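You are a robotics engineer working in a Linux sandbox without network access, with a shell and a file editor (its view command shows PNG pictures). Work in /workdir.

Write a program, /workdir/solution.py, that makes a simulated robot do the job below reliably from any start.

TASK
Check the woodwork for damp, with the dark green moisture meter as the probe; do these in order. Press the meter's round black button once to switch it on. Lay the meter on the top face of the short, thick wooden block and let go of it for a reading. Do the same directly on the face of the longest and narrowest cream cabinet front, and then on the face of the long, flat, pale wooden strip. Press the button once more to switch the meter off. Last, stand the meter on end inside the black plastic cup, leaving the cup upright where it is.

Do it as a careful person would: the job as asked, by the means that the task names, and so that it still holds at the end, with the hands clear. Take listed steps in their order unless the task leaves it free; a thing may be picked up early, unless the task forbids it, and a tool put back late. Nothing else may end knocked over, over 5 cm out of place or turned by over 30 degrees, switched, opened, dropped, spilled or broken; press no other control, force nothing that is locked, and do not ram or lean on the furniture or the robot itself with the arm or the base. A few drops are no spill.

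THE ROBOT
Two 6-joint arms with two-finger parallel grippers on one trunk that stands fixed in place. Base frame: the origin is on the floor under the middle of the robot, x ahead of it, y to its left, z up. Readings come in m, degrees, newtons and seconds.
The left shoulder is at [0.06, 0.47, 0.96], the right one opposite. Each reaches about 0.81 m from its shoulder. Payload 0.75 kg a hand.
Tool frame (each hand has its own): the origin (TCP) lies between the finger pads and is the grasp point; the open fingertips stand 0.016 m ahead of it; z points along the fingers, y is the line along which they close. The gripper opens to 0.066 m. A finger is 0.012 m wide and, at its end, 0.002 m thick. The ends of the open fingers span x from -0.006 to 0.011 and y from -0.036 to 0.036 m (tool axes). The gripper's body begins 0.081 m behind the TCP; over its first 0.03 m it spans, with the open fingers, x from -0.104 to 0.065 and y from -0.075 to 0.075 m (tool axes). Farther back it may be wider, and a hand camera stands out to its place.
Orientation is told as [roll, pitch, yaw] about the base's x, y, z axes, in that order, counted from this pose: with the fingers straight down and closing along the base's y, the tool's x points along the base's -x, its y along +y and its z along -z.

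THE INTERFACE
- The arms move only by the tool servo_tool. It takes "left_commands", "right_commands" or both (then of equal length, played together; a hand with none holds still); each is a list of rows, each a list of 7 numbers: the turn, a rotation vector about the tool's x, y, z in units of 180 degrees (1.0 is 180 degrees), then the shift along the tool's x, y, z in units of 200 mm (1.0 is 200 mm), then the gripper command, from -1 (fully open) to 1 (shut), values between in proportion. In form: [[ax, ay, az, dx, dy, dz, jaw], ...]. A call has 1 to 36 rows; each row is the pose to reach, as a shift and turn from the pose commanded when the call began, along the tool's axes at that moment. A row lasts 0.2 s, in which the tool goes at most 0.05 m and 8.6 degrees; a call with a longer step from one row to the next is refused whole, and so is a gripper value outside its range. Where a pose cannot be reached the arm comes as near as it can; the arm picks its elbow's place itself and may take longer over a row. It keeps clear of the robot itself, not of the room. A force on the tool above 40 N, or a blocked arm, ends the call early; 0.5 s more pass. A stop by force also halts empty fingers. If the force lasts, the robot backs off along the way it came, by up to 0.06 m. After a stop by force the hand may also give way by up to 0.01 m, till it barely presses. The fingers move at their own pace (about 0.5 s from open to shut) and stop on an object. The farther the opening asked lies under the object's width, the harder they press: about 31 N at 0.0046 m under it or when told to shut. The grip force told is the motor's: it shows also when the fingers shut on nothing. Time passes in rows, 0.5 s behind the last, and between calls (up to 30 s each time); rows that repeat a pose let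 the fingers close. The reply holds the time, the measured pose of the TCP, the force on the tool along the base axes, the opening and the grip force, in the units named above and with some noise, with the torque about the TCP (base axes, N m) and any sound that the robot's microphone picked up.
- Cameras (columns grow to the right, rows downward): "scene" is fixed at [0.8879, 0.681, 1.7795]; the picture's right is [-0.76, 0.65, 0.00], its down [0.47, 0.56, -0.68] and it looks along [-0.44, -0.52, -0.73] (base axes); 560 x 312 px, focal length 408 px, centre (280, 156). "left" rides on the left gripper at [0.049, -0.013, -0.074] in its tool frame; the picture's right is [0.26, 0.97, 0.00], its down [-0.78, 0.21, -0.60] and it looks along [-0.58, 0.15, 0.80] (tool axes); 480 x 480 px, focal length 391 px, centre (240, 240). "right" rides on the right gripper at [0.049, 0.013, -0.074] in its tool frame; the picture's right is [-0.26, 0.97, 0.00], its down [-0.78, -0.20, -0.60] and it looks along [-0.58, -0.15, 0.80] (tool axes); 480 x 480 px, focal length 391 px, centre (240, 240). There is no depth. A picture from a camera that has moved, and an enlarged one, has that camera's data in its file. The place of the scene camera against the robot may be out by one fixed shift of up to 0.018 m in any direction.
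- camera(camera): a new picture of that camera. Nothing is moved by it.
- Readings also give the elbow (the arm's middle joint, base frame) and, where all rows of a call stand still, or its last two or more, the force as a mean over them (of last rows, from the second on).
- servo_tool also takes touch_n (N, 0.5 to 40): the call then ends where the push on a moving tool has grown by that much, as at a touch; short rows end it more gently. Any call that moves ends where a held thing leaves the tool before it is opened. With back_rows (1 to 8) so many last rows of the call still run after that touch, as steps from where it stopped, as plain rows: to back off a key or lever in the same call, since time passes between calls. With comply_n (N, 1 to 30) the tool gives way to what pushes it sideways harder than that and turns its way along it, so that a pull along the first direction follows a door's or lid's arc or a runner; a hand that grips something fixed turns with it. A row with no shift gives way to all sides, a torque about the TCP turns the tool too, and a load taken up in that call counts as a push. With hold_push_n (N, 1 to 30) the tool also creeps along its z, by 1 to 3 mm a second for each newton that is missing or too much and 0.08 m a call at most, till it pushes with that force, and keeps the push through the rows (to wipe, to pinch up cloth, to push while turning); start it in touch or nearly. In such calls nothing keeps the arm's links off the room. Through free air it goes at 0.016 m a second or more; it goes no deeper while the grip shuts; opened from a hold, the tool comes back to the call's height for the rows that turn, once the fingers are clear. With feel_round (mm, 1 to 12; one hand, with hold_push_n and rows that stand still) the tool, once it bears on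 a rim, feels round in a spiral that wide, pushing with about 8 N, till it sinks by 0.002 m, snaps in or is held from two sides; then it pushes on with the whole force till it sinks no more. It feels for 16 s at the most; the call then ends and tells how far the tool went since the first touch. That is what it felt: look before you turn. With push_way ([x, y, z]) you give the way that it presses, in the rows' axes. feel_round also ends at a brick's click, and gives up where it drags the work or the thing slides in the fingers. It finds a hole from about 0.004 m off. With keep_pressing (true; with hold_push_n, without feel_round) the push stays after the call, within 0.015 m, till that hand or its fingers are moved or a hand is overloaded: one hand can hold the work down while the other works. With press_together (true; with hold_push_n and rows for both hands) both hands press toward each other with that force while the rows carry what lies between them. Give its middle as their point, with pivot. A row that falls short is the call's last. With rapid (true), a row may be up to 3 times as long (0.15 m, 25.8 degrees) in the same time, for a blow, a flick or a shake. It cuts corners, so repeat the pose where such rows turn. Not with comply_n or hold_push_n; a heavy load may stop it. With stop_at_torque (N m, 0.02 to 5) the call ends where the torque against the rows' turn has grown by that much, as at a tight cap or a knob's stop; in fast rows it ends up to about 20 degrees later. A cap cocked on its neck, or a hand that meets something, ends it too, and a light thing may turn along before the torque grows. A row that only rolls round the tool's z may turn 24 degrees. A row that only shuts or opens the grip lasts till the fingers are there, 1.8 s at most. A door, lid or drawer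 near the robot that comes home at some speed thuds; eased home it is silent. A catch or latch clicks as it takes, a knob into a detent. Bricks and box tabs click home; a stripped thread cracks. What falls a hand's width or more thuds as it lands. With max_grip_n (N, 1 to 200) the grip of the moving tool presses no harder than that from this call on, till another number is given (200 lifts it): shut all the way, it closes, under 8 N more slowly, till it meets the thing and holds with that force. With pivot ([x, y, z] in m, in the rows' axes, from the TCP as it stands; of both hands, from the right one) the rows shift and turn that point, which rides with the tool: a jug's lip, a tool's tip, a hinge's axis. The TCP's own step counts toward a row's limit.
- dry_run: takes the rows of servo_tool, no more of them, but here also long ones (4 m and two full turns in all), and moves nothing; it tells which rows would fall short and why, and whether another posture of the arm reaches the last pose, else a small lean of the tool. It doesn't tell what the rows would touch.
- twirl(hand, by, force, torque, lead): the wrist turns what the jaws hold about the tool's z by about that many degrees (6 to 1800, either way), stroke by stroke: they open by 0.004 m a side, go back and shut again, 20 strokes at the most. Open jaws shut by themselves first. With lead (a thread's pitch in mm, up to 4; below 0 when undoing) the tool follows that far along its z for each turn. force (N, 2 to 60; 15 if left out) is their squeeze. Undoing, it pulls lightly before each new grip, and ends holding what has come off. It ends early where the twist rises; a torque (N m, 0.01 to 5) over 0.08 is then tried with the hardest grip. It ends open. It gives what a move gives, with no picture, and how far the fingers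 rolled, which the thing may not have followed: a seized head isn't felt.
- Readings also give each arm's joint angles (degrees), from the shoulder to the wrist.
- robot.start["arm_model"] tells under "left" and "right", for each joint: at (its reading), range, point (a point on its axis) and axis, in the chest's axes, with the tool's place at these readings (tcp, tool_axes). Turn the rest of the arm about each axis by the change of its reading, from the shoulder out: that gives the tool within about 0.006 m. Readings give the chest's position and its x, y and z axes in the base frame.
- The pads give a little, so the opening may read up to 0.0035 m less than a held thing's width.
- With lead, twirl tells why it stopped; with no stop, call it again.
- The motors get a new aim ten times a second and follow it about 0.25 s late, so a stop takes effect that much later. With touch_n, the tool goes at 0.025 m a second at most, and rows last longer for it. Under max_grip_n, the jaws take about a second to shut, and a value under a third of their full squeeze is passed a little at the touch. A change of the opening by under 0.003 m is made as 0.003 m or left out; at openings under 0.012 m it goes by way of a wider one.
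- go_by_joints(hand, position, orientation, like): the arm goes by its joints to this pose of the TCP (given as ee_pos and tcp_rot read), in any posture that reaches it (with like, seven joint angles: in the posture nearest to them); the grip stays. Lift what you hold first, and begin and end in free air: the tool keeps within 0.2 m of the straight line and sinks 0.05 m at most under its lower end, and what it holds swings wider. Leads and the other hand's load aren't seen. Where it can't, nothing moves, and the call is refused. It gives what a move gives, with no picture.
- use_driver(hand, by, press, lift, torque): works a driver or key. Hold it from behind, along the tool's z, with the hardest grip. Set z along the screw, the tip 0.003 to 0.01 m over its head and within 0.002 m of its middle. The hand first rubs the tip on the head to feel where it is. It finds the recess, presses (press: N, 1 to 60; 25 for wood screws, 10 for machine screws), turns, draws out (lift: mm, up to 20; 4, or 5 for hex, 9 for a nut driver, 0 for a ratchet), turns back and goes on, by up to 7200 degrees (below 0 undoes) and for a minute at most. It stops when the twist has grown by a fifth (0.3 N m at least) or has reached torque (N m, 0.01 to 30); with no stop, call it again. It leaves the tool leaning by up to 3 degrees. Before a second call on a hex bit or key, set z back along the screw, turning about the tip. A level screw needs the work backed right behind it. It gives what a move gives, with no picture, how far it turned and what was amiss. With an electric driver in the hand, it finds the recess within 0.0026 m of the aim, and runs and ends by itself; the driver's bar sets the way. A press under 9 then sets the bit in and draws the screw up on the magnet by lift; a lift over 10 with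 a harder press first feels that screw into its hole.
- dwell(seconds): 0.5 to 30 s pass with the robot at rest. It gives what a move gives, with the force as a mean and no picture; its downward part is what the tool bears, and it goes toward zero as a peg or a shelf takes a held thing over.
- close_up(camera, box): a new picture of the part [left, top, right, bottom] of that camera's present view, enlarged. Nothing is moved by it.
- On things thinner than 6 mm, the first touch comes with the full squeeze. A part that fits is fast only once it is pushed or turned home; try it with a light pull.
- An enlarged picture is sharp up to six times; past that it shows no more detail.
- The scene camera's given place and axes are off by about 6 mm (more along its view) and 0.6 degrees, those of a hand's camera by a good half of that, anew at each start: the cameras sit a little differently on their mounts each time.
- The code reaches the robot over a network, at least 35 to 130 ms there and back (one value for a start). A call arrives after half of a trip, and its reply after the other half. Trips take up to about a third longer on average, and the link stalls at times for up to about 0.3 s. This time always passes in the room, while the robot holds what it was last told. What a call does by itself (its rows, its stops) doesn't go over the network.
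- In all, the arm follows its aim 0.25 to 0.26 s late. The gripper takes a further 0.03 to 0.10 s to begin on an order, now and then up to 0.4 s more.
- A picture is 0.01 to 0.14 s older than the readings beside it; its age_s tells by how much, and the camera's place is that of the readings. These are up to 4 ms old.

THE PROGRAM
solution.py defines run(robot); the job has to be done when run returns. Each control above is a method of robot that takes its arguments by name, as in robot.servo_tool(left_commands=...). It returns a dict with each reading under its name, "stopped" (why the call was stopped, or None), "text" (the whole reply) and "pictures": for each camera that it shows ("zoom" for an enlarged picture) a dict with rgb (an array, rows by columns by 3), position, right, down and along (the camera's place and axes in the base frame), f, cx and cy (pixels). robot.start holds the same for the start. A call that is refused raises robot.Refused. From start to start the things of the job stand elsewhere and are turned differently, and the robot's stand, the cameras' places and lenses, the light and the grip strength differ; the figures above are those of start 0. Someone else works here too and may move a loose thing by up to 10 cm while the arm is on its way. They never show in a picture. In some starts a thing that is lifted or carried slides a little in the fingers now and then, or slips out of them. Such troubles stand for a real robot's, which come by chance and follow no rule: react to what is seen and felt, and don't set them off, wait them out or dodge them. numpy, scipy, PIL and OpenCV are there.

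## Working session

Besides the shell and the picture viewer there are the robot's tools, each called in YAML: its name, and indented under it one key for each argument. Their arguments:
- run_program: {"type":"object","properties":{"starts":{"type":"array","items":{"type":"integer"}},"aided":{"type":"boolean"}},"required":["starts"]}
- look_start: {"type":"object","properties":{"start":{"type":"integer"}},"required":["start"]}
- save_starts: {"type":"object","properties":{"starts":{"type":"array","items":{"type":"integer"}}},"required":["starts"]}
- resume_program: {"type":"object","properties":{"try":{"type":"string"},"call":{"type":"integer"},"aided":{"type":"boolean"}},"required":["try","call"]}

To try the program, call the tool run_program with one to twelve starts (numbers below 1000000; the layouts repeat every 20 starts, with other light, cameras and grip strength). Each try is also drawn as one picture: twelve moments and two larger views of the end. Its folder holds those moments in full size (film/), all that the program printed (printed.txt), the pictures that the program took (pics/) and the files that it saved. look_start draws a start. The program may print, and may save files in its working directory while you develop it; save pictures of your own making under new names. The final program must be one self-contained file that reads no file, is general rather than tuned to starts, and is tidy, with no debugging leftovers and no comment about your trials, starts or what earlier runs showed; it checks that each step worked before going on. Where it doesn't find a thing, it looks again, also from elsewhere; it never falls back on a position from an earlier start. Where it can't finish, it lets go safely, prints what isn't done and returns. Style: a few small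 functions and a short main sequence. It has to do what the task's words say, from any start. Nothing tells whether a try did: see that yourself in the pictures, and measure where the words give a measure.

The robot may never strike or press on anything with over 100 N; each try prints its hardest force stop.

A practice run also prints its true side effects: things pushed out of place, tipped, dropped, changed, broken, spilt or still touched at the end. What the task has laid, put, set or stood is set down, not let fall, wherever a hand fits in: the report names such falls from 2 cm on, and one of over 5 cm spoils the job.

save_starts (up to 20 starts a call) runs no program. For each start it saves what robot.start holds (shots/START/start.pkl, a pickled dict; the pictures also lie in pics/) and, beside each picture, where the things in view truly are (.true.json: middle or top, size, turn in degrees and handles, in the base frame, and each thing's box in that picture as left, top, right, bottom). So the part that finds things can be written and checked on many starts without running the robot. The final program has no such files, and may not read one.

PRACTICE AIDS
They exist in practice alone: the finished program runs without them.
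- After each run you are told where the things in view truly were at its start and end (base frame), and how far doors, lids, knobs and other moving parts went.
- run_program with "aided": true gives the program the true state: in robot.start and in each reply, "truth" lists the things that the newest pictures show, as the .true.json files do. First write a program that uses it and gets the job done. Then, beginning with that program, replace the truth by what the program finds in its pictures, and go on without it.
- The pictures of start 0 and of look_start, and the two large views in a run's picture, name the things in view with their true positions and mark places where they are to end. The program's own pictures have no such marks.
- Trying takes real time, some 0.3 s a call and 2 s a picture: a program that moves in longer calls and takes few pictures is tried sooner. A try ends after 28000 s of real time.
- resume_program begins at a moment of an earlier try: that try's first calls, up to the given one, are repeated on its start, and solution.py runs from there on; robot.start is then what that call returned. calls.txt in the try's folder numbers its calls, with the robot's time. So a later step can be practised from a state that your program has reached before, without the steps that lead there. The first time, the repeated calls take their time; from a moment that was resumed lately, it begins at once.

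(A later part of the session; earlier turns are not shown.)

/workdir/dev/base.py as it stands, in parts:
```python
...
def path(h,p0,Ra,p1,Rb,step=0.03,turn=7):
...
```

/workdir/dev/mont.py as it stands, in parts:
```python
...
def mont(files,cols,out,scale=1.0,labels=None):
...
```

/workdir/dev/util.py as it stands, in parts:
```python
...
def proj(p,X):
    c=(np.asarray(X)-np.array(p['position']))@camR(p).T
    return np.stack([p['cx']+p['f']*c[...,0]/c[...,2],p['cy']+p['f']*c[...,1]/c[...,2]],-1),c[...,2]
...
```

View /workdir/dev/o.png

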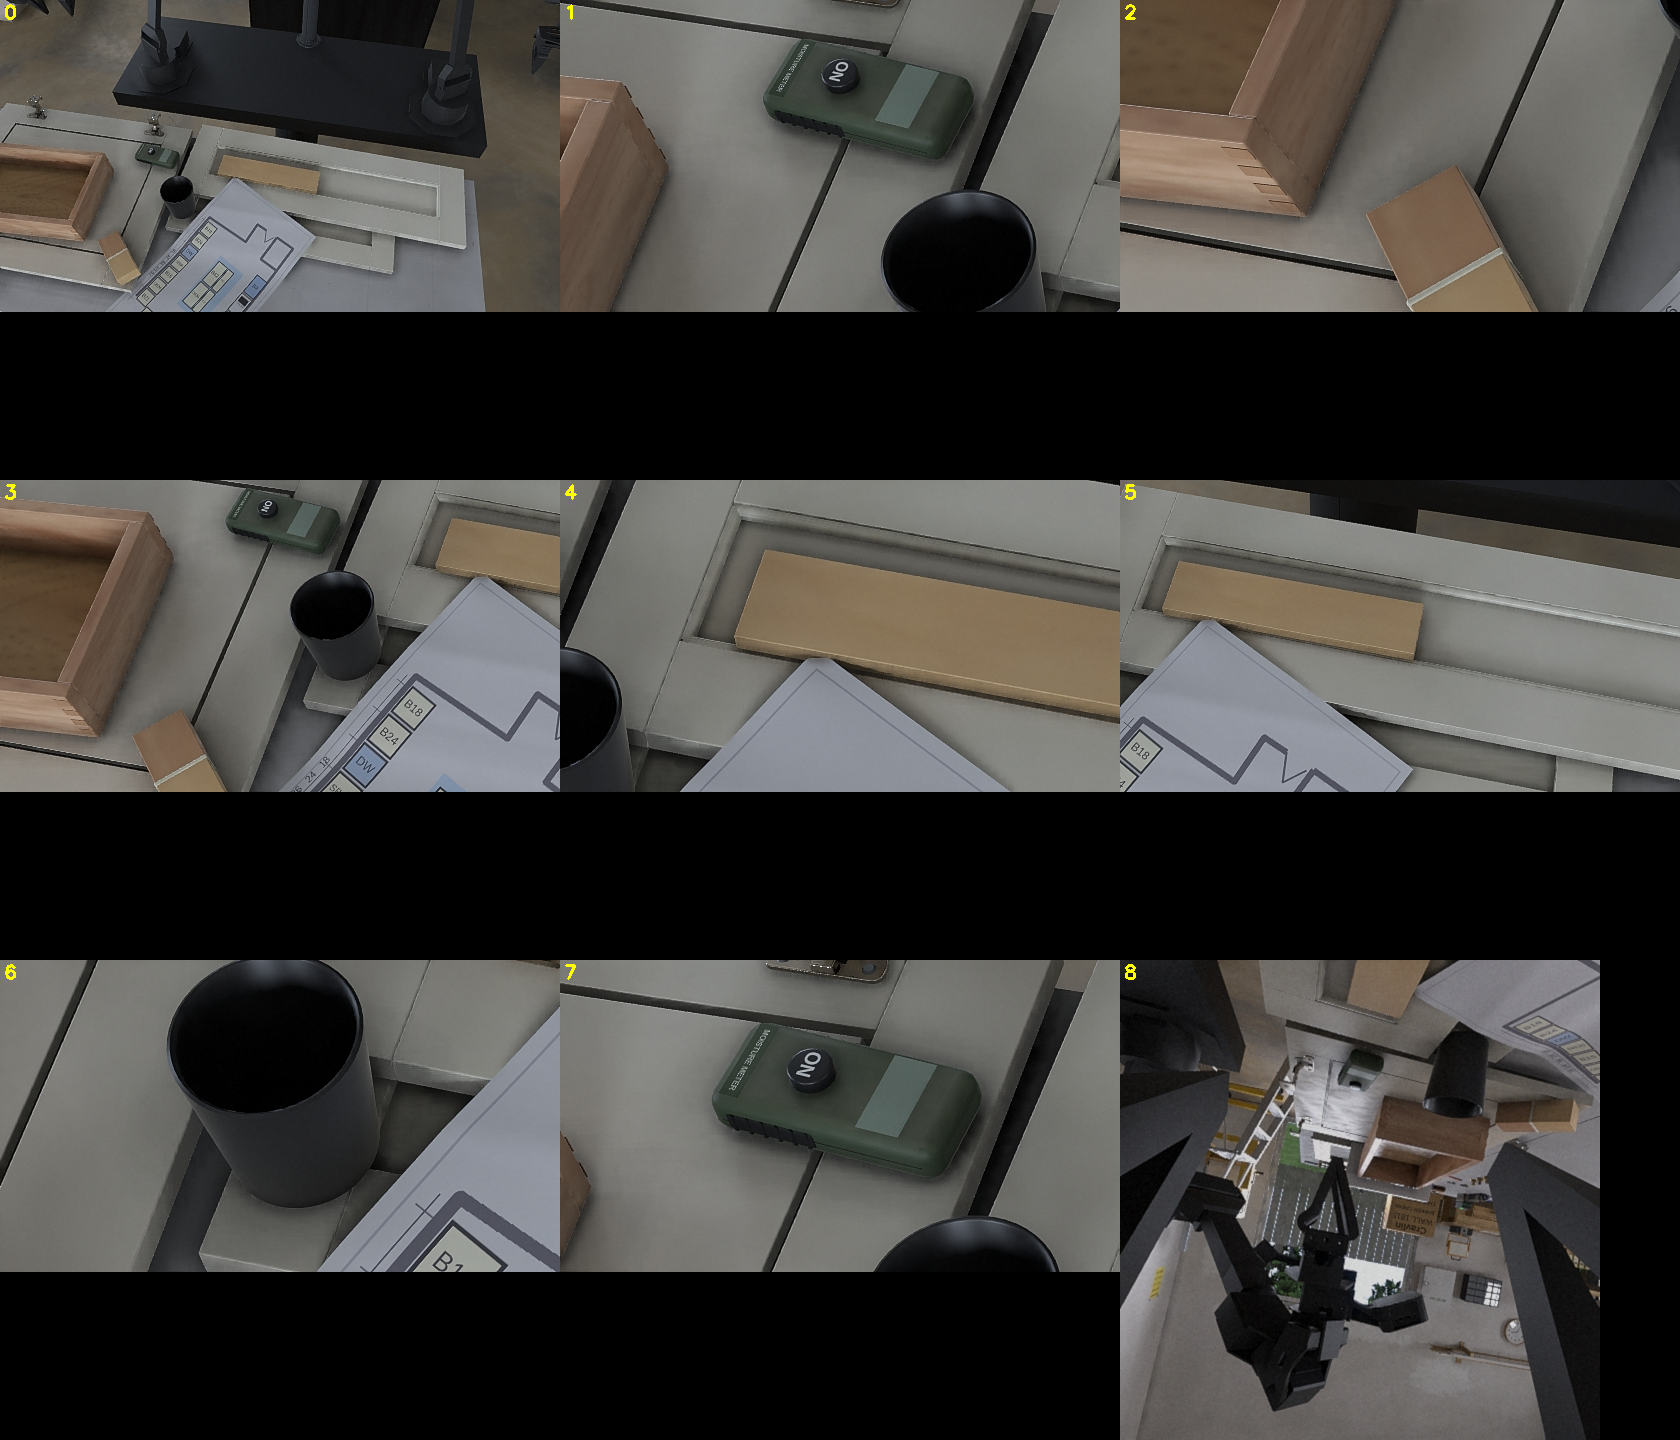

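View /workdir/dev/o2.png

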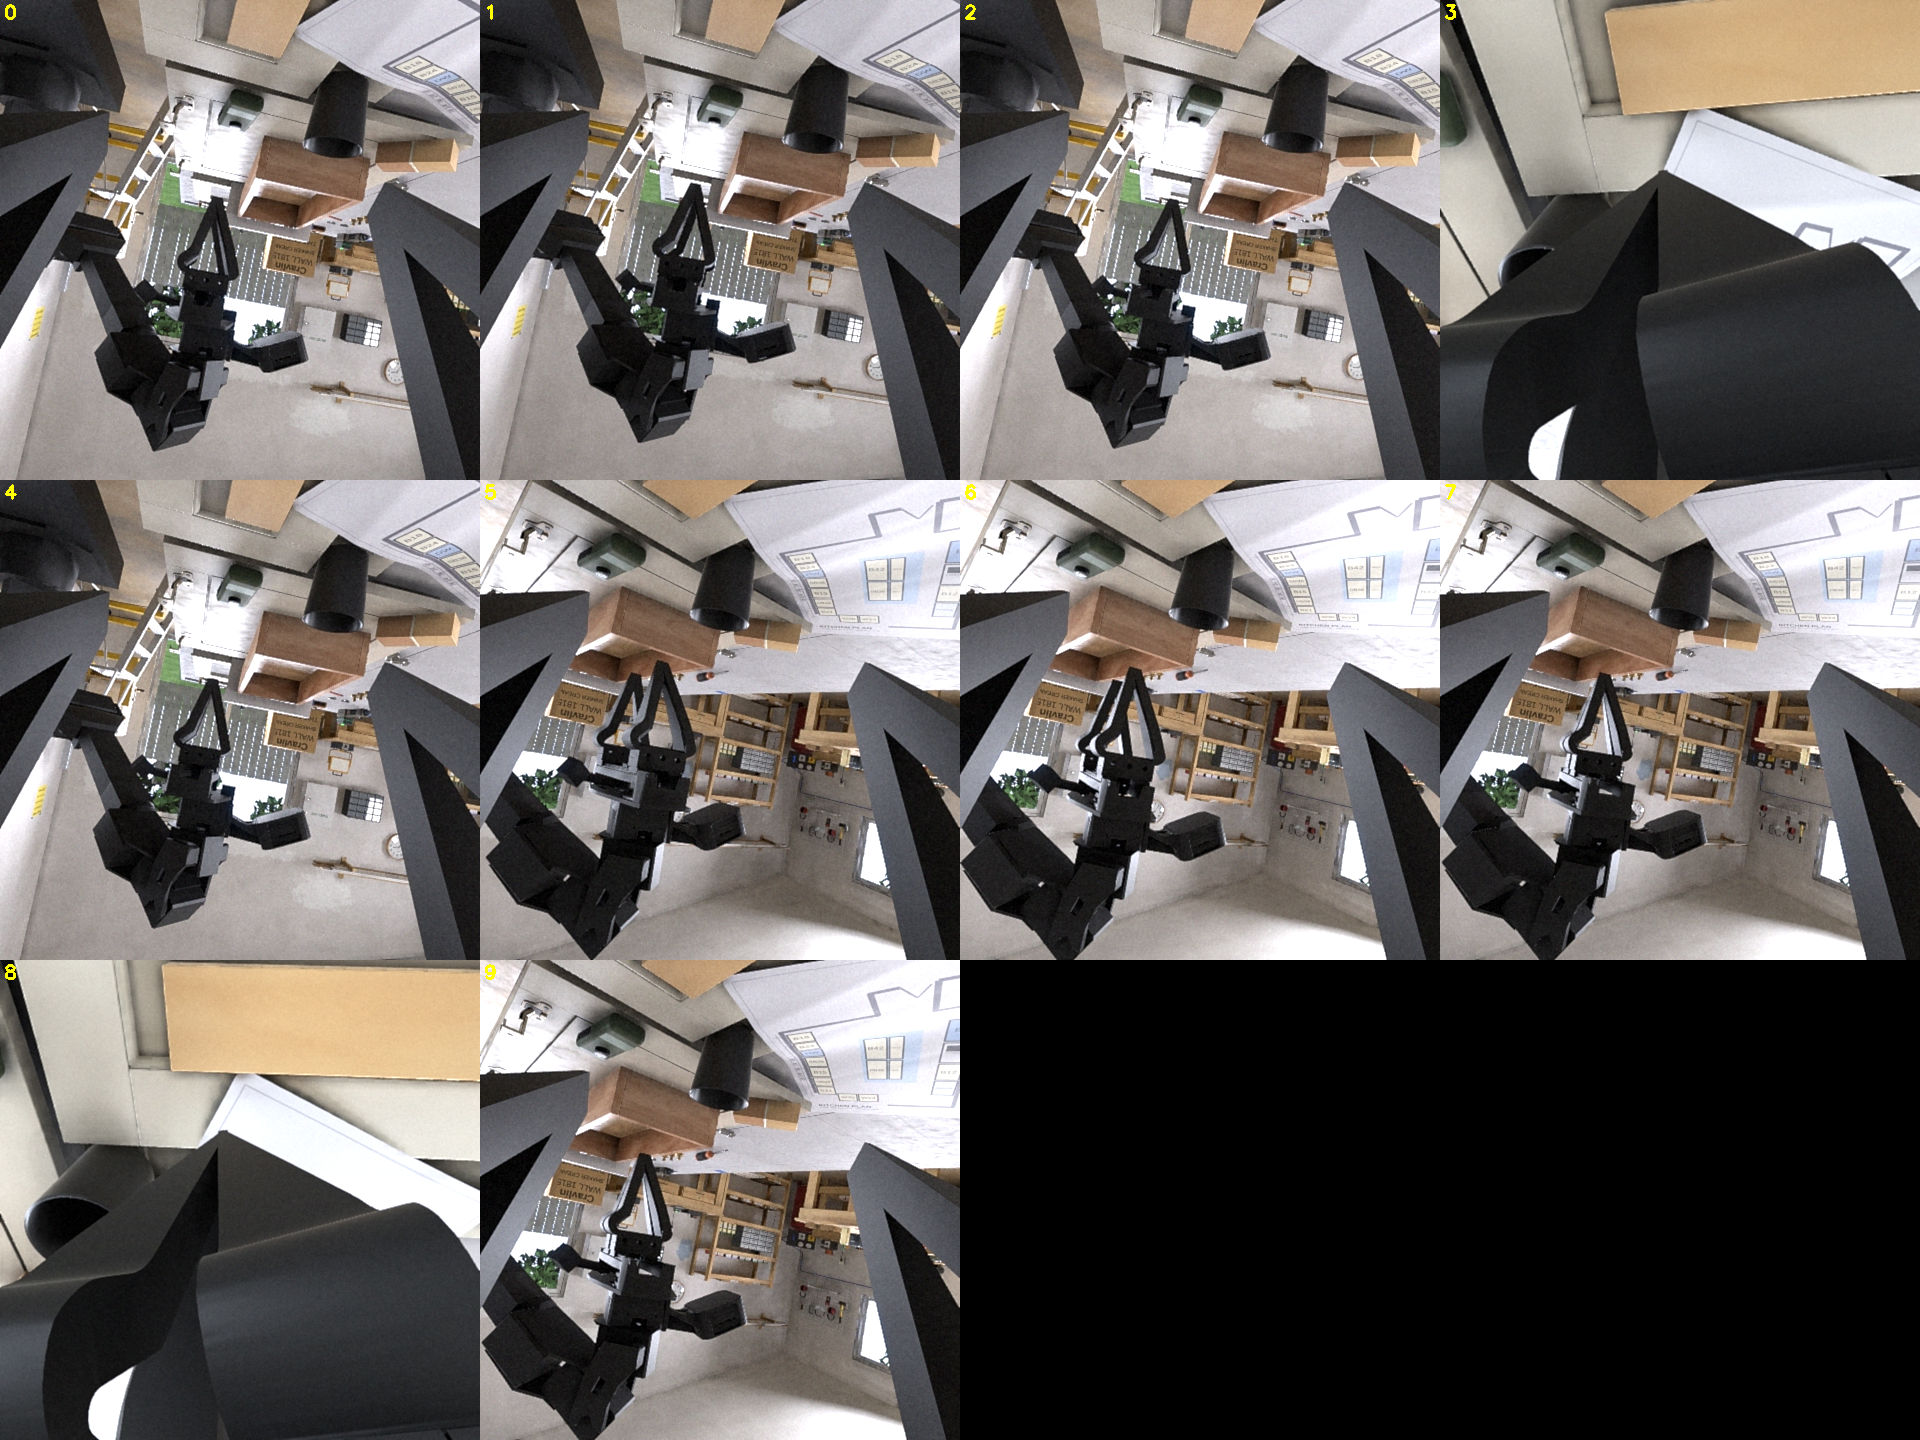

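```bash
cd /workdir; python3 -c "
import sys; sys.path.insert(0,'dev')
from util import *
L=pickle.load(open('runs/004_start16/log.pkl','rb'))
for r in L[9:]: print(r['t'],r['right_ee_pos'],r['right_tcp_rot'],r['right_joint angles'],r['left_ee_pos'],r['left_tcp_rot'],r['stopped'],[k for k in r if 'short' in k or 'note' in k])
print(L[10]['text']); print([ (k,v) for k,v in L[10].items() if k not in ('truth','pictures','text')])
"; cat runs/004_start16/calls.txt | tr '\n' ';'
```

```text
12.8 [0.4089, -0.1004, 1.0864] [-0.8, -0.2, -0.1] [46.9, 44.1, 0.0, 15.5, -0.7, 121.0, 46.6] [0.3974, 0.2045, 1.115] [-1.0, -48.7, -89.1] None []
13.9 [0.4102, -0.0971, 1.0768] [-1.4, 0.4, 6.6] [47.1, 44.3, 0.0, 17.3, -0.8, 119.7, 40.1] [0.3987, 0.2025, 1.1153] [-0.5, -49.0, -89.5] None []
15.6 [0.4084, -0.0985, 1.0846] [-0.9, -0.1, 6.8] [47.1, 44.4, 0.0, 15.3, -0.8, 120.9, 39.9] [0.3988, 0.2023, 1.1154] [-0.4, -49.0, -89.5] None []
15.6 [0.4084, -0.0985, 1.0846] [-0.9, -0.1, 6.8] [47.1, 44.4, 0.0, 15.3, -0.8, 120.9, 39.9] [0.3988, 0.2023, 1.1154] [-0.4, -49.0, -89.5] None []
16.5 [0.4081, -0.098, 1.0846] [-0.9, -0.1, 6.8] [47.2, 44.4, 0.0, 15.3, -0.9, 120.9, 39.9] [0.3989, 0.2022, 1.1156] [-0.4, -49.0, -89.6] None []
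20.3 [0.409, -0.0958, 1.0765] [-1.2, 0.5, 6.5] [47.2, 44.3, 0.0, 17.2, -0.7, 119.7, 40.3] [0.3026, 0.147, 1.1134] [-0.2, -49.2, -60.2] None []
21.3 [0.4082, -0.095, 1.082] [-0.8, -0.1, 13.3] [47.4, 45.5, 0.0, 13.6, -0.7, 121.3, 33.6] [0.3023, 0.147, 1.1132] [0.1, -49.3, -60.4] None []
23.0 [0.4076, -0.0956, 1.0821] [-0.8, 0.0, 13.4] [47.4, 44.7, 0.0, 15.1, -0.7, 120.7, 33.6] [0.3021, 0.1471, 1.113] [0.1, -49.3, -60.4] None []
23.0 [0.4076, -0.0956, 1.0821] [-0.8, 0.0, 13.4] [47.4, 44.7, 0.0, 15.1, -0.7, 120.7, 33.6] [0.3021, 0.1471, 1.113] [0.1, -49.3, -60.4] None []
24.1 [0.4076, -0.0953, 1.0824] [-0.8, 0.0, 13.4] [47.4, 45.2, 0.0, 14.0, -0.7, 121.2, 33.6] [0.3021, 0.1471, 1.1128] [0.1, -49.3, -60.5] None []
taken
[('stopped', None), ('t', 13.9), ('left_ee_pos', [0.3987, 0.2025, 1.1153]), ('left_tcp_rot', [-0.5, -49.0, -89.5]), ('left_force', [-6.2, 3.3, -2.6]), ('left_moment', [0.17, 0.23, -0.24]), ('left_gripper_width', 0.0659), ('left_grip_force', 0.0), ('left_joint angles', [19.0, -0.2, 0.0, 92.8, 47.9, 74.1, -79.0]), ('left_elbow', [0.1159, 0.451, 1.26]), ('right_ee_pos', [0.4102, -0.0971, 1.0768]), ('right_tcp_rot', [-1.4, 0.4, 6.6]), ('right_force', [8.1, 8.5, 5.4]), ('right_moment', [-0.15, 0.27, 0.05]), ('right_gripper_width', 0.0659), ('right_grip_force', 0.1), ('right_joint angles', [47.1, 44.3, 0.0, 17.3, -0.8, 119.7, 40.1]), ('right_elbow', [0.2322, -0.2849, 1.1331]), ('right hand out of reach, approached as far as the arm can', 'row 2 (row 2: the arm is stretched; short by 0.006 m and 7.0 degrees)'), ("right joints allow a turn about the tool's z of", [130.0, -210.0]), ('chest position', [0.0001, -0.0, 0.9601]), ('chest axes', [[1.0, 0.0, 0.0], [0.0, 1.0, 0.0], [0.0, 0.0, 1.0]]), ('taken', ''), ('tag', '')]
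1 1.6 s servo_tool;2 4.2 s servo_tool;3 4.2 s camera;4 4.3 s close_up;5 4.4 s close_up;6 4.5 s close_up;7 4.6 s close_up;8 4.6 s close_up;9 4.7 s close_up;10 4.8 s close_up;11 9.2 s servo_tool;12 12.8 s servo_tool;13 12.9 s camera;14 13.9 s servo_tool;15 14.0 s camera;16 15.6 s servo_tool;17 15.6 s camera;18 15.7 s camera;19 16.5 s servo_tool;20 16.6 s camera;21 18.6 s servo_tool;22 20.3 s servo_tool;23 20.4 s camera;24 21.3 s servo_tool;25 21.4 s camera;26 23.0 s servo_tool;27 23.2 s camera;28 23.3 s camera;29 24.1 s servo_tool;30 24.2 s camera;31 25.8 s servo_tool;
```

```bash
cd /workdir; cat > dev/gt.py <<'E'
import sys; sys.path.insert(0,'dev')
from util import *
from scipy.optimize import least_squares
from scipy.ndimage import gaussian_filter
# static model, in the frame of layout 0
G=dict(nx=.405,ny=.228,na=88,nl=.775,nw=.24,fw=.064,fe=.064,sx=.418,sy=.08,sa=89,sl=.28,sw=.066,hx=.553,hy=-.485,ha=91,hl=.615,hw=.5,cx=.555,cy=-.129,cr=.041,g1=.064,g2=.064)
try: G.update(json.load(open('dev/G.json')))
except Exception: pass
def rect(x,y,a,l,w,z,sides=(0,1,2,3),n=None):
    R=Rot.from_euler('z',a,degrees=True).as_matrix()
    C=np.array([[l,w,0],[-l,w,0],[-l,-w,0],[l,-w,0]])/2@R.T+[x,y,z]
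    P=[];T=[]
    for i in sides:
        A,B=C[i],C[(i+1)%4]; k=n[i%2]
        u=(np.arange(k)+.5)/k
        P.append(A+u[:,None]*(B-A)); T.append(np.tile((B-A)/np.linalg.norm(B-A),(k,1)))
    return np.vstack(P),np.vstack(T)
def circle(x,y,z,r,n):
    a=np.arange(n)*2*np.pi/n
    return np.c_[x+r*np.cos(a),y+r*np.sin(a),z+0*a],np.c_[-np.sin(a),np.cos(a),0*a]
def model(G,off,extra=()):
    g=type('g',(),G)
    L=[rect(g.nx,g.ny,g.na,g.nl,g.nw,.8575,n=(90,40)),rect(g.nx,g.ny,g.na,g.nl-2*g.fe,g.nw-2*g.fw,.8575,n=(60,15)),rect(g.sx,g.sy,g.sa,g.sl,g.sw,.8685,n=(50,16)),
       rect(g.hx,g.hy,g.ha,g.hl,g.hw,.8575,n=(70,70)),circle(g.cx,g.cy,.9335,g.cr,50)]
    P=np.vstack([l[0] for l in L])+off; T=np.vstack([l[1] for l in L])
    for e in extra: P=np.vstack([P,e[0]]); T=np.vstack([T,e[1]])
    return P,T
def extras(truth):
    E=[]
    for t in truth:
        if 'block' in t['name']: E.append(rect(*t['centre'][:2],t['yaw'],.12,.05,.8955,n=(20,10)))
    return E
def moved(p,x):
    """camera turned by x[:3] (base axes) about its own place and shifted by x[3:]"""
    q=dict(p); R=Rot.from_rotvec(x[:3]).as_matrix()
    for k in('right','down','along'): q[k]=R@p[k]
    q['position']=p['position']+x[3:]
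    return q
def fingermask(cam):
    m=np.zeros((480,480),np.uint8)
    L=np.array([[-5,225],[112,172],[140,215],[90,485],[-5,485]]);Rr=np.array([[360,112],[485,120],[485,345],[362,180]])
    for P in (L,Rr):
        if cam=='left': P=np.c_[480-P[:,0],P[:,1]]
        cv2.fillPoly(m,[P.astype('i4')],1)
    return cv2.dilate(m,np.ones((9,9)))
def feat(p,s):
    im=np.sqrt(p['rgb'].astype('f4')+4)
    return cv2.GaussianBlur(im,(0,0),s)
def normals(p,P,T):
    uv,z=proj(p,P); u2,_=proj(p,P+T*1e-4); d=u2-uv; d/=np.linalg.norm(d,axis=1,keepdims=True)+1e-12
    h,w=p['rgb'].shape[:2]
    ok=(z>.03)&(uv[:,0]>3)&(uv[:,0]<w-3)&(uv[:,1]>3)&(uv[:,1]<h-3)
    return uv,np.c_[-d[:,1],d[:,0]],ok
def samp(im,uv): return cv2.remap(im,(uv[...,0]-.5).astype('f4'),(uv[...,1]-.5).astype('f4'),cv2.INTER_LINEAR,borderMode=cv2.BORDER_REPLICATE)
def search(im,mask,p,P,T,rng):
    uv,n,ok=normals(p,P,T)
    if mask is not None: ok&=samp(mask,uv[None])[0]==0
    idx=np.where(ok)[0]; uv=uv[idx]; n=n[idx]
    s=np.arange(-rng-1,rng+1.01,.5); t=np.c_[n[:,1],-n[:,0]]
    v=sum(samp(im,uv[:,None]+s[None,:,None]*n[:,None]+k*t[:,None]) for k in(-2,0,2))/3
    g=np.linalg.norm(v[:,2:]-v[:,:-2],axis=2); s=s[1:-1]
    pk=(g[:,1:-1]>=g[:,2:])&(g[:,1:-1]>=g[:,:-2])
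    sc=np.minimum(g[:,1:-1],1.)*pk*np.exp(-.5*(s[1:-1]/rng)**2*2)
    j=sc.argmax(1)+1; r=np.arange(len(j))
    a,b,c=g[r,j-1],g[r,j],g[r,j+1]
    d=s[j]+.5*np.clip(.5*(a-c)/(a-2*b+c-1e-9),-1,1)
    good=sc.max(1)>.1
    return idx[good],(uv+d[:,None]*n)[good],n[good]
def fitcam(p,cam,P,T,tcp=None):
    mask=fingermask(cam) if cam in('left','right') else None
    im=feat(p,2.5)
    gx=cv2.Sobel(im,-1,1,0)/8; gy=cv2.Sobel(im,-1,0,1)/8
    best=[]
    rs=np.radians(np.arange(-5,5.1,.5))
    for c in np.radians([-3,-1.5,0,1.5,3]):
        q=moved(p,np.r_[c*p['along'],0,0,0]); uv,n,ok=normals(q,P,T)
        if mask is not None: ok&=samp(mask,uv[None])[0]==0
        for a in rs:
            q=[moved(p,np.r_[a*p['right']+b*p['down']+c*p['along'],0,0,0]) for b in rs]
            U=np.array([proj(k,P[ok])[0] for k in q])
            g=np.linalg.norm(samp(gx,U)*n[ok,0,None]+samp(gy,U)*n[ok,1,None],axis=2)
            sc=np.minimum(g,.25).mean(1)
            j=sc.argmax(); best.append((sc[j],np.r_[a*p['right']+rs[j]*p['down']+c*p['along'],0,0,0]))
    best.sort(key=lambda t:-t[0])
    im=feat(p,1.0); res=[]
    for _,x in best[:4]:
        for rng in (12,8,6,4,3,2.5):
            i,U,n=search(im,mask,moved(p,x),P,T,rng)
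            f=lambda x:np.r_[((proj(moved(p,x),P[i])[0]-U)*n).sum(1),x[:3]/.1,x[3:]/.02]
            x=least_squares(f,x,loss='cauchy',f_scale=rng/4,x_scale=.01).x
        res.append((np.exp(-f(x)[:-6]**2).sum(),x,(i,U,n)))
    return max(res,key=lambda t:t[0])
def draw(p,P):
    im=cv2.cvtColor(p['rgb'],cv2.COLOR_RGB2BGR).copy(); uv,z=proj(p,P)
    for u in uv[(z>.03)&(np.abs(uv).max(1)<2000)]: cv2.circle(im,tuple(np.round((u-.5)*8).astype(int)),8,(0,0,255),-1,cv2.LINE_AA,3)
    return im
def offset(truth):
    c=next(t for t in truth if 'cup' in t['name'])['centre']
    return np.r_[np.round((np.array(c[:2])-[.555,-.129])/.05)*.05,0]
if __name__=='__main__':
    from mont import mont
    out=[]
    for run in sys.argv[1:]:
        L=pickle.load(open(f'runs/{run}/log.pkl','rb')); ims=[]
        for r in L[1:]:
            cam=list(r['pictures'])[0]; p=r['pictures'][cam]
            P,T=model(G,offset(L[0]['truth']),extras(L[0]['truth']))
            s,x,m=fitcam(p,cam,P,T)
            out.append(dict(run=run,r=r,x=x,cam=cam,truth=L[0]['truth'],s=s))
            print(run,round(s),len(m[0]),np.degrees(x[:3]).round(2),(x[3:]*1000).round(1),r[cam+'_joint angles'])
            ims.append(draw(moved(p,x),P))
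        mont(ims,4,f'dev/o_{run}.png',labels=range(len(ims)))
    pickle.dump(out,open('dev/fits.pkl','wb'))
E
time python3 dev/gt.py 003_start20 003_start0 003_start9
```

```text
003_start20 144 215 [ 1.81  1.81 -0.41] [  0.1 -11.8  -6. ] [41.9, 12.8, 0.0, 55.5, 0.2, 111.6, 11.9]
003_start20 131 187 [ 2.32  2.03 -0.12] [  4.  -16.7  -3.1] [41.7, 32.8, 0.0, 27.4, -0.1, 125.6, 5.6]
003_start20 311 454 [ 1.15  2.61 -1.45] [ 2.2 -0.3 -8.5] [34.7, 25.6, 0.0, 49.7, 0.0, 104.6, -55.5]
003_start20 238 343 [ 0.91  2.92 -1.13] [ 3.1 -0.6 -7.7] [30.3, 33.7, 0.0, 36.6, -0.2, 99.4, -119.6]
003_start20 172 289 [ 1.16  3.   -0.66] [  5.3  -0.7 -10.8] [26.8, 30.9, 0.0, 38.2, 1.9, 80.5, -163.2]
003_start20 140 212 [ 1.93  2.44 -0.71] [ 4.  -1.6 -9.9] [17.7, 32.6, 0.0, 43.7, 8.7, 64.2, -172.9]
003_start20 183 289 [ 0.3   3.07 -0.74] [  3.9  -2.2 -11.2] [50.1, 40.9, 0.0, 16.5, -0.5, 87.8, -160.2]
003_start20 119 170 [-0.63  4.18 -1.16] [  6.2   1.3 -14.5] [46.6, 26.8, 0.0, 63.2, 1.4, 64.9, -163.6]
003_start20 115 174 [ 3.21  0.29 -1.71] [ -5.5 -11.   -7.6] [30.4, 9.8, 0.0, 89.9, -1.0, 25.3, -158.6]
003_start20 301 418 [ 1.4   2.62 -2.11] [-0.5  1.7 -6.4] [25.5, 7.2, 0.0, 88.0, 0.8, 74.3, -94.6]
003_start20 102 157 [ 2.41  1.79 -1.38] [ 7.1 -5.9 -8.4] [26.0, 14.9, 0.0, 78.0, -0.1, 87.1, -3.8]
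003_start20 82 121 [ 2.6   1.45 -0.7 ] [ -2.9 -14.9   0.8] [36.5, 27.4, 0.0, 55.0, 0.0, 97.8, 76.6]
003_start20 103 153 [ 1.6   2.84 -0.9 ] [ 4.2 -7.9 -7. ] [31.7, 18.7, 0.0, 59.2, -0.5, 81.7, 151.8]
003_start20 73 88 [ 2.4   2.1  -1.52] [ 2.7 -7.1 -7.2] [20.0, 22.7, 0.0, 67.6, 7.1, 55.1, 137.8]
003_start20 98 151 [ 2.99  2.05 -1.07] [ 5.6 -7.9 -8.1] [31.9, -3.9, 0.0, 100.4, -1.1, 58.9, 2.1]
003_start20 147 212 [ 2.42  1.98 -0.33] [  1.7 -16.2  -4.4] [42.4, 13.0, 0.0, 55.0, 0.0, 112.0, 12.2]
003_start0 158 224 [ 2.06  2.18 -0.3 ] [ -1.4 -14.4   1. ] [42.0, 12.9, 0.0, 55.5, 0.1, 111.6, 11.8]
003_start0 151 204 [ 1.93  2.52 -0.02] [  3.5 -15.3   2.8] [41.4, 32.6, 0.0, 27.5, 0.3, 126.0, 5.4]
003_start0 328 462 [ 0.58  2.89 -1.31] [ 4.  -1.6 -0.8] [34.7, 25.7, 0.0, 49.9, 0.0, 104.3, -55.4]
003_start0 242 349 [ 0.83  2.66 -1.08] [ 5.5 -2.4 -2.5] [30.3, 33.3, 0.0, 37.6, -0.3, 98.9, -119.9]
003_start0 188 304 [ 1.49  2.79 -0.74] [ 7.  -2.9 -5.8] [26.9, 31.4, 0.0, 37.8, 1.6, 80.8, -163.2]
003_start0 165 236 [ 3.6   1.41 -0.59] [  1.6 -11.   -7.4] [17.8, 32.3, 0.0, 43.9, 8.6, 64.3, -173.1]
003_start0 200 302 [ 0.6   3.02 -0.66] [ 7.1 -4.2 -5.9] [50.0, 42.9, 0.0, 12.3, -0.7, 89.6, -160.0]
003_start0 122 196 [ 1.11  2.84 -2.09] [ 4.7 -6.2 -2.6] [46.5, 26.7, 0.0, 63.8, 1.9, 64.5, -164.1]
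003_start0 122 188 [ 3.7   1.12 -1.55] [ -0.6 -15.4  -7.4] [30.6, 9.3, 0.0, 90.3, -1.9, 25.4, -157.5]
003_start0 301 430 [ 1.16  2.35 -2.14] [-0.8 -1.6 -1. ] [25.5, 7.5, 0.0, 88.0, 0.8, 74.0, -94.4]
003_start0 113 151 [ 2.53  0.57 -2.03] [-0.6 -3.2 -9.4] [25.8, 15.2, 0.0, 77.8, 0.1, 87.4, -4.0]
003_start0 97 132 [ 1.97  1.96 -0.99] [-2.2 -7.4  5.1] [36.8, 26.9, 0.0, 55.6, -0.1, 97.5, 76.8]
003_start0 116 167 [ 1.95  3.28 -0.88] [ 9.3 -6.4 -1.9] [31.6, 19.1, 0.0, 58.6, -0.4, 82.2, 151.8]
003_start0 69 93 [ 4.18  0.98 -1.08] [ -0.9 -13.3  -5.6] [20.1, 22.8, 0.0, 67.8, 7.3, 55.3, 138.0]
003_start0 102 154 [ 2.42  2.21 -1.16] [-0.1 -6.5 -3.8] [32.1, -4.0, 0.0, 100.4, -1.2, 58.6, 2.0]
003_start0 158 226 [ 1.98  2.07 -0.33] [ -1.9 -14.1   0.5] [42.4, 12.8, 0.0, 55.4, 0.0, 111.8, 12.4]
003_start9 162 224 [3.03 0.57 4.2 ] [ -4.2 -25.1  -3.6] [41.8, 12.9, 0.0, 55.3, 0.1, 111.7, 11.9]
003_start9 148 198 [3.08 1.61 4.43] [  2.8 -24.    0.2] [41.6, 32.5, 0.0, 27.9, 0.3, 125.6, 5.2]
003_start9 314 457 [1.42 2.45 3.34] [ 9.5 -4.5 -4.2] [34.6, 25.6, 0.0, 49.7, -0.1, 104.4, -55.7]
003_start9 228 317 [0.12 2.28 3.54] [ 8.9  2.9 -1.7] [30.5, 32.7, 0.0, 37.7, -0.2, 98.6, -119.5]
003_start9 165 241 [-1.6   1.13  3.65] [6.3 7.9 3.5] [26.8, 32.3, 0.0, 38.4, 1.8, 80.6, -163.4]
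003_start9 146 219 [0.01 0.33 3.04] [ 2.  -2.2 -5.4] [17.9, 31.5, 0.0, 43.6, 8.8, 64.4, -172.9]
003_start9 201 313 [-1.95  0.6   3.16] [1.7 5.9 0.4] [50.0, 42.0, 0.0, 13.7, -0.8, 89.2, -160.2]
003_start9 128 179 [-1.79  2.52  3.36] [ 5.4  8.2 -6.5] [46.6, 27.0, 0.0, 63.2, 1.7, 64.8, -163.8]
003_start9 140 190 [-1.17  0.05  1.58] [ 2.4 -1.7 -2.1] [30.5, 9.2, 0.0, 90.4, -0.7, 24.9, -158.8]
003_start9 257 364 [0.11 1.29 3.14] [ 6.1 -0.9  5.3] [25.6, 7.3, 0.0, 88.0, 0.7, 74.1, -94.4]
003_start9 112 150 [2.63 0.27 3.13] [  4.4 -10.9 -10. ] [25.8, 15.1, 0.0, 77.8, 0.1, 87.5, -4.1]
003_start9 99 122 [1.95 1.63 3.83] [ -7.8 -13.6   8.6] [36.7, 27.0, 0.0, 55.8, 0.1, 97.1, 76.7]
003_start9 95 138 [-0.21  1.36  3.62] [-2.2 -1.1 -1.3] [31.8, 19.0, 0.0, 58.7, -0.5, 82.1, 152.2]
003_start9 75 104 [0.82 1.22 3.1 ] [ 1.6 -8.1 -0.4] [20.0, 22.6, 0.0, 67.6, 7.0, 55.4, 138.1]
003_start9 105 151 [ 0.98 -0.34  3.08] [  0.6 -13.   -8.1] [31.9, -4.0, 0.0, 100.5, -1.0, 58.7, 1.7]
003_start9 162 223 [2.69 1.06 4.26] [ -1.1 -23.3  -1. ] [42.3, 13.2, 0.0, 54.8, 0.2, 112.2, 12.2]
real	0m10.348s
user	0m10.327s
sys	0m0.168s
```

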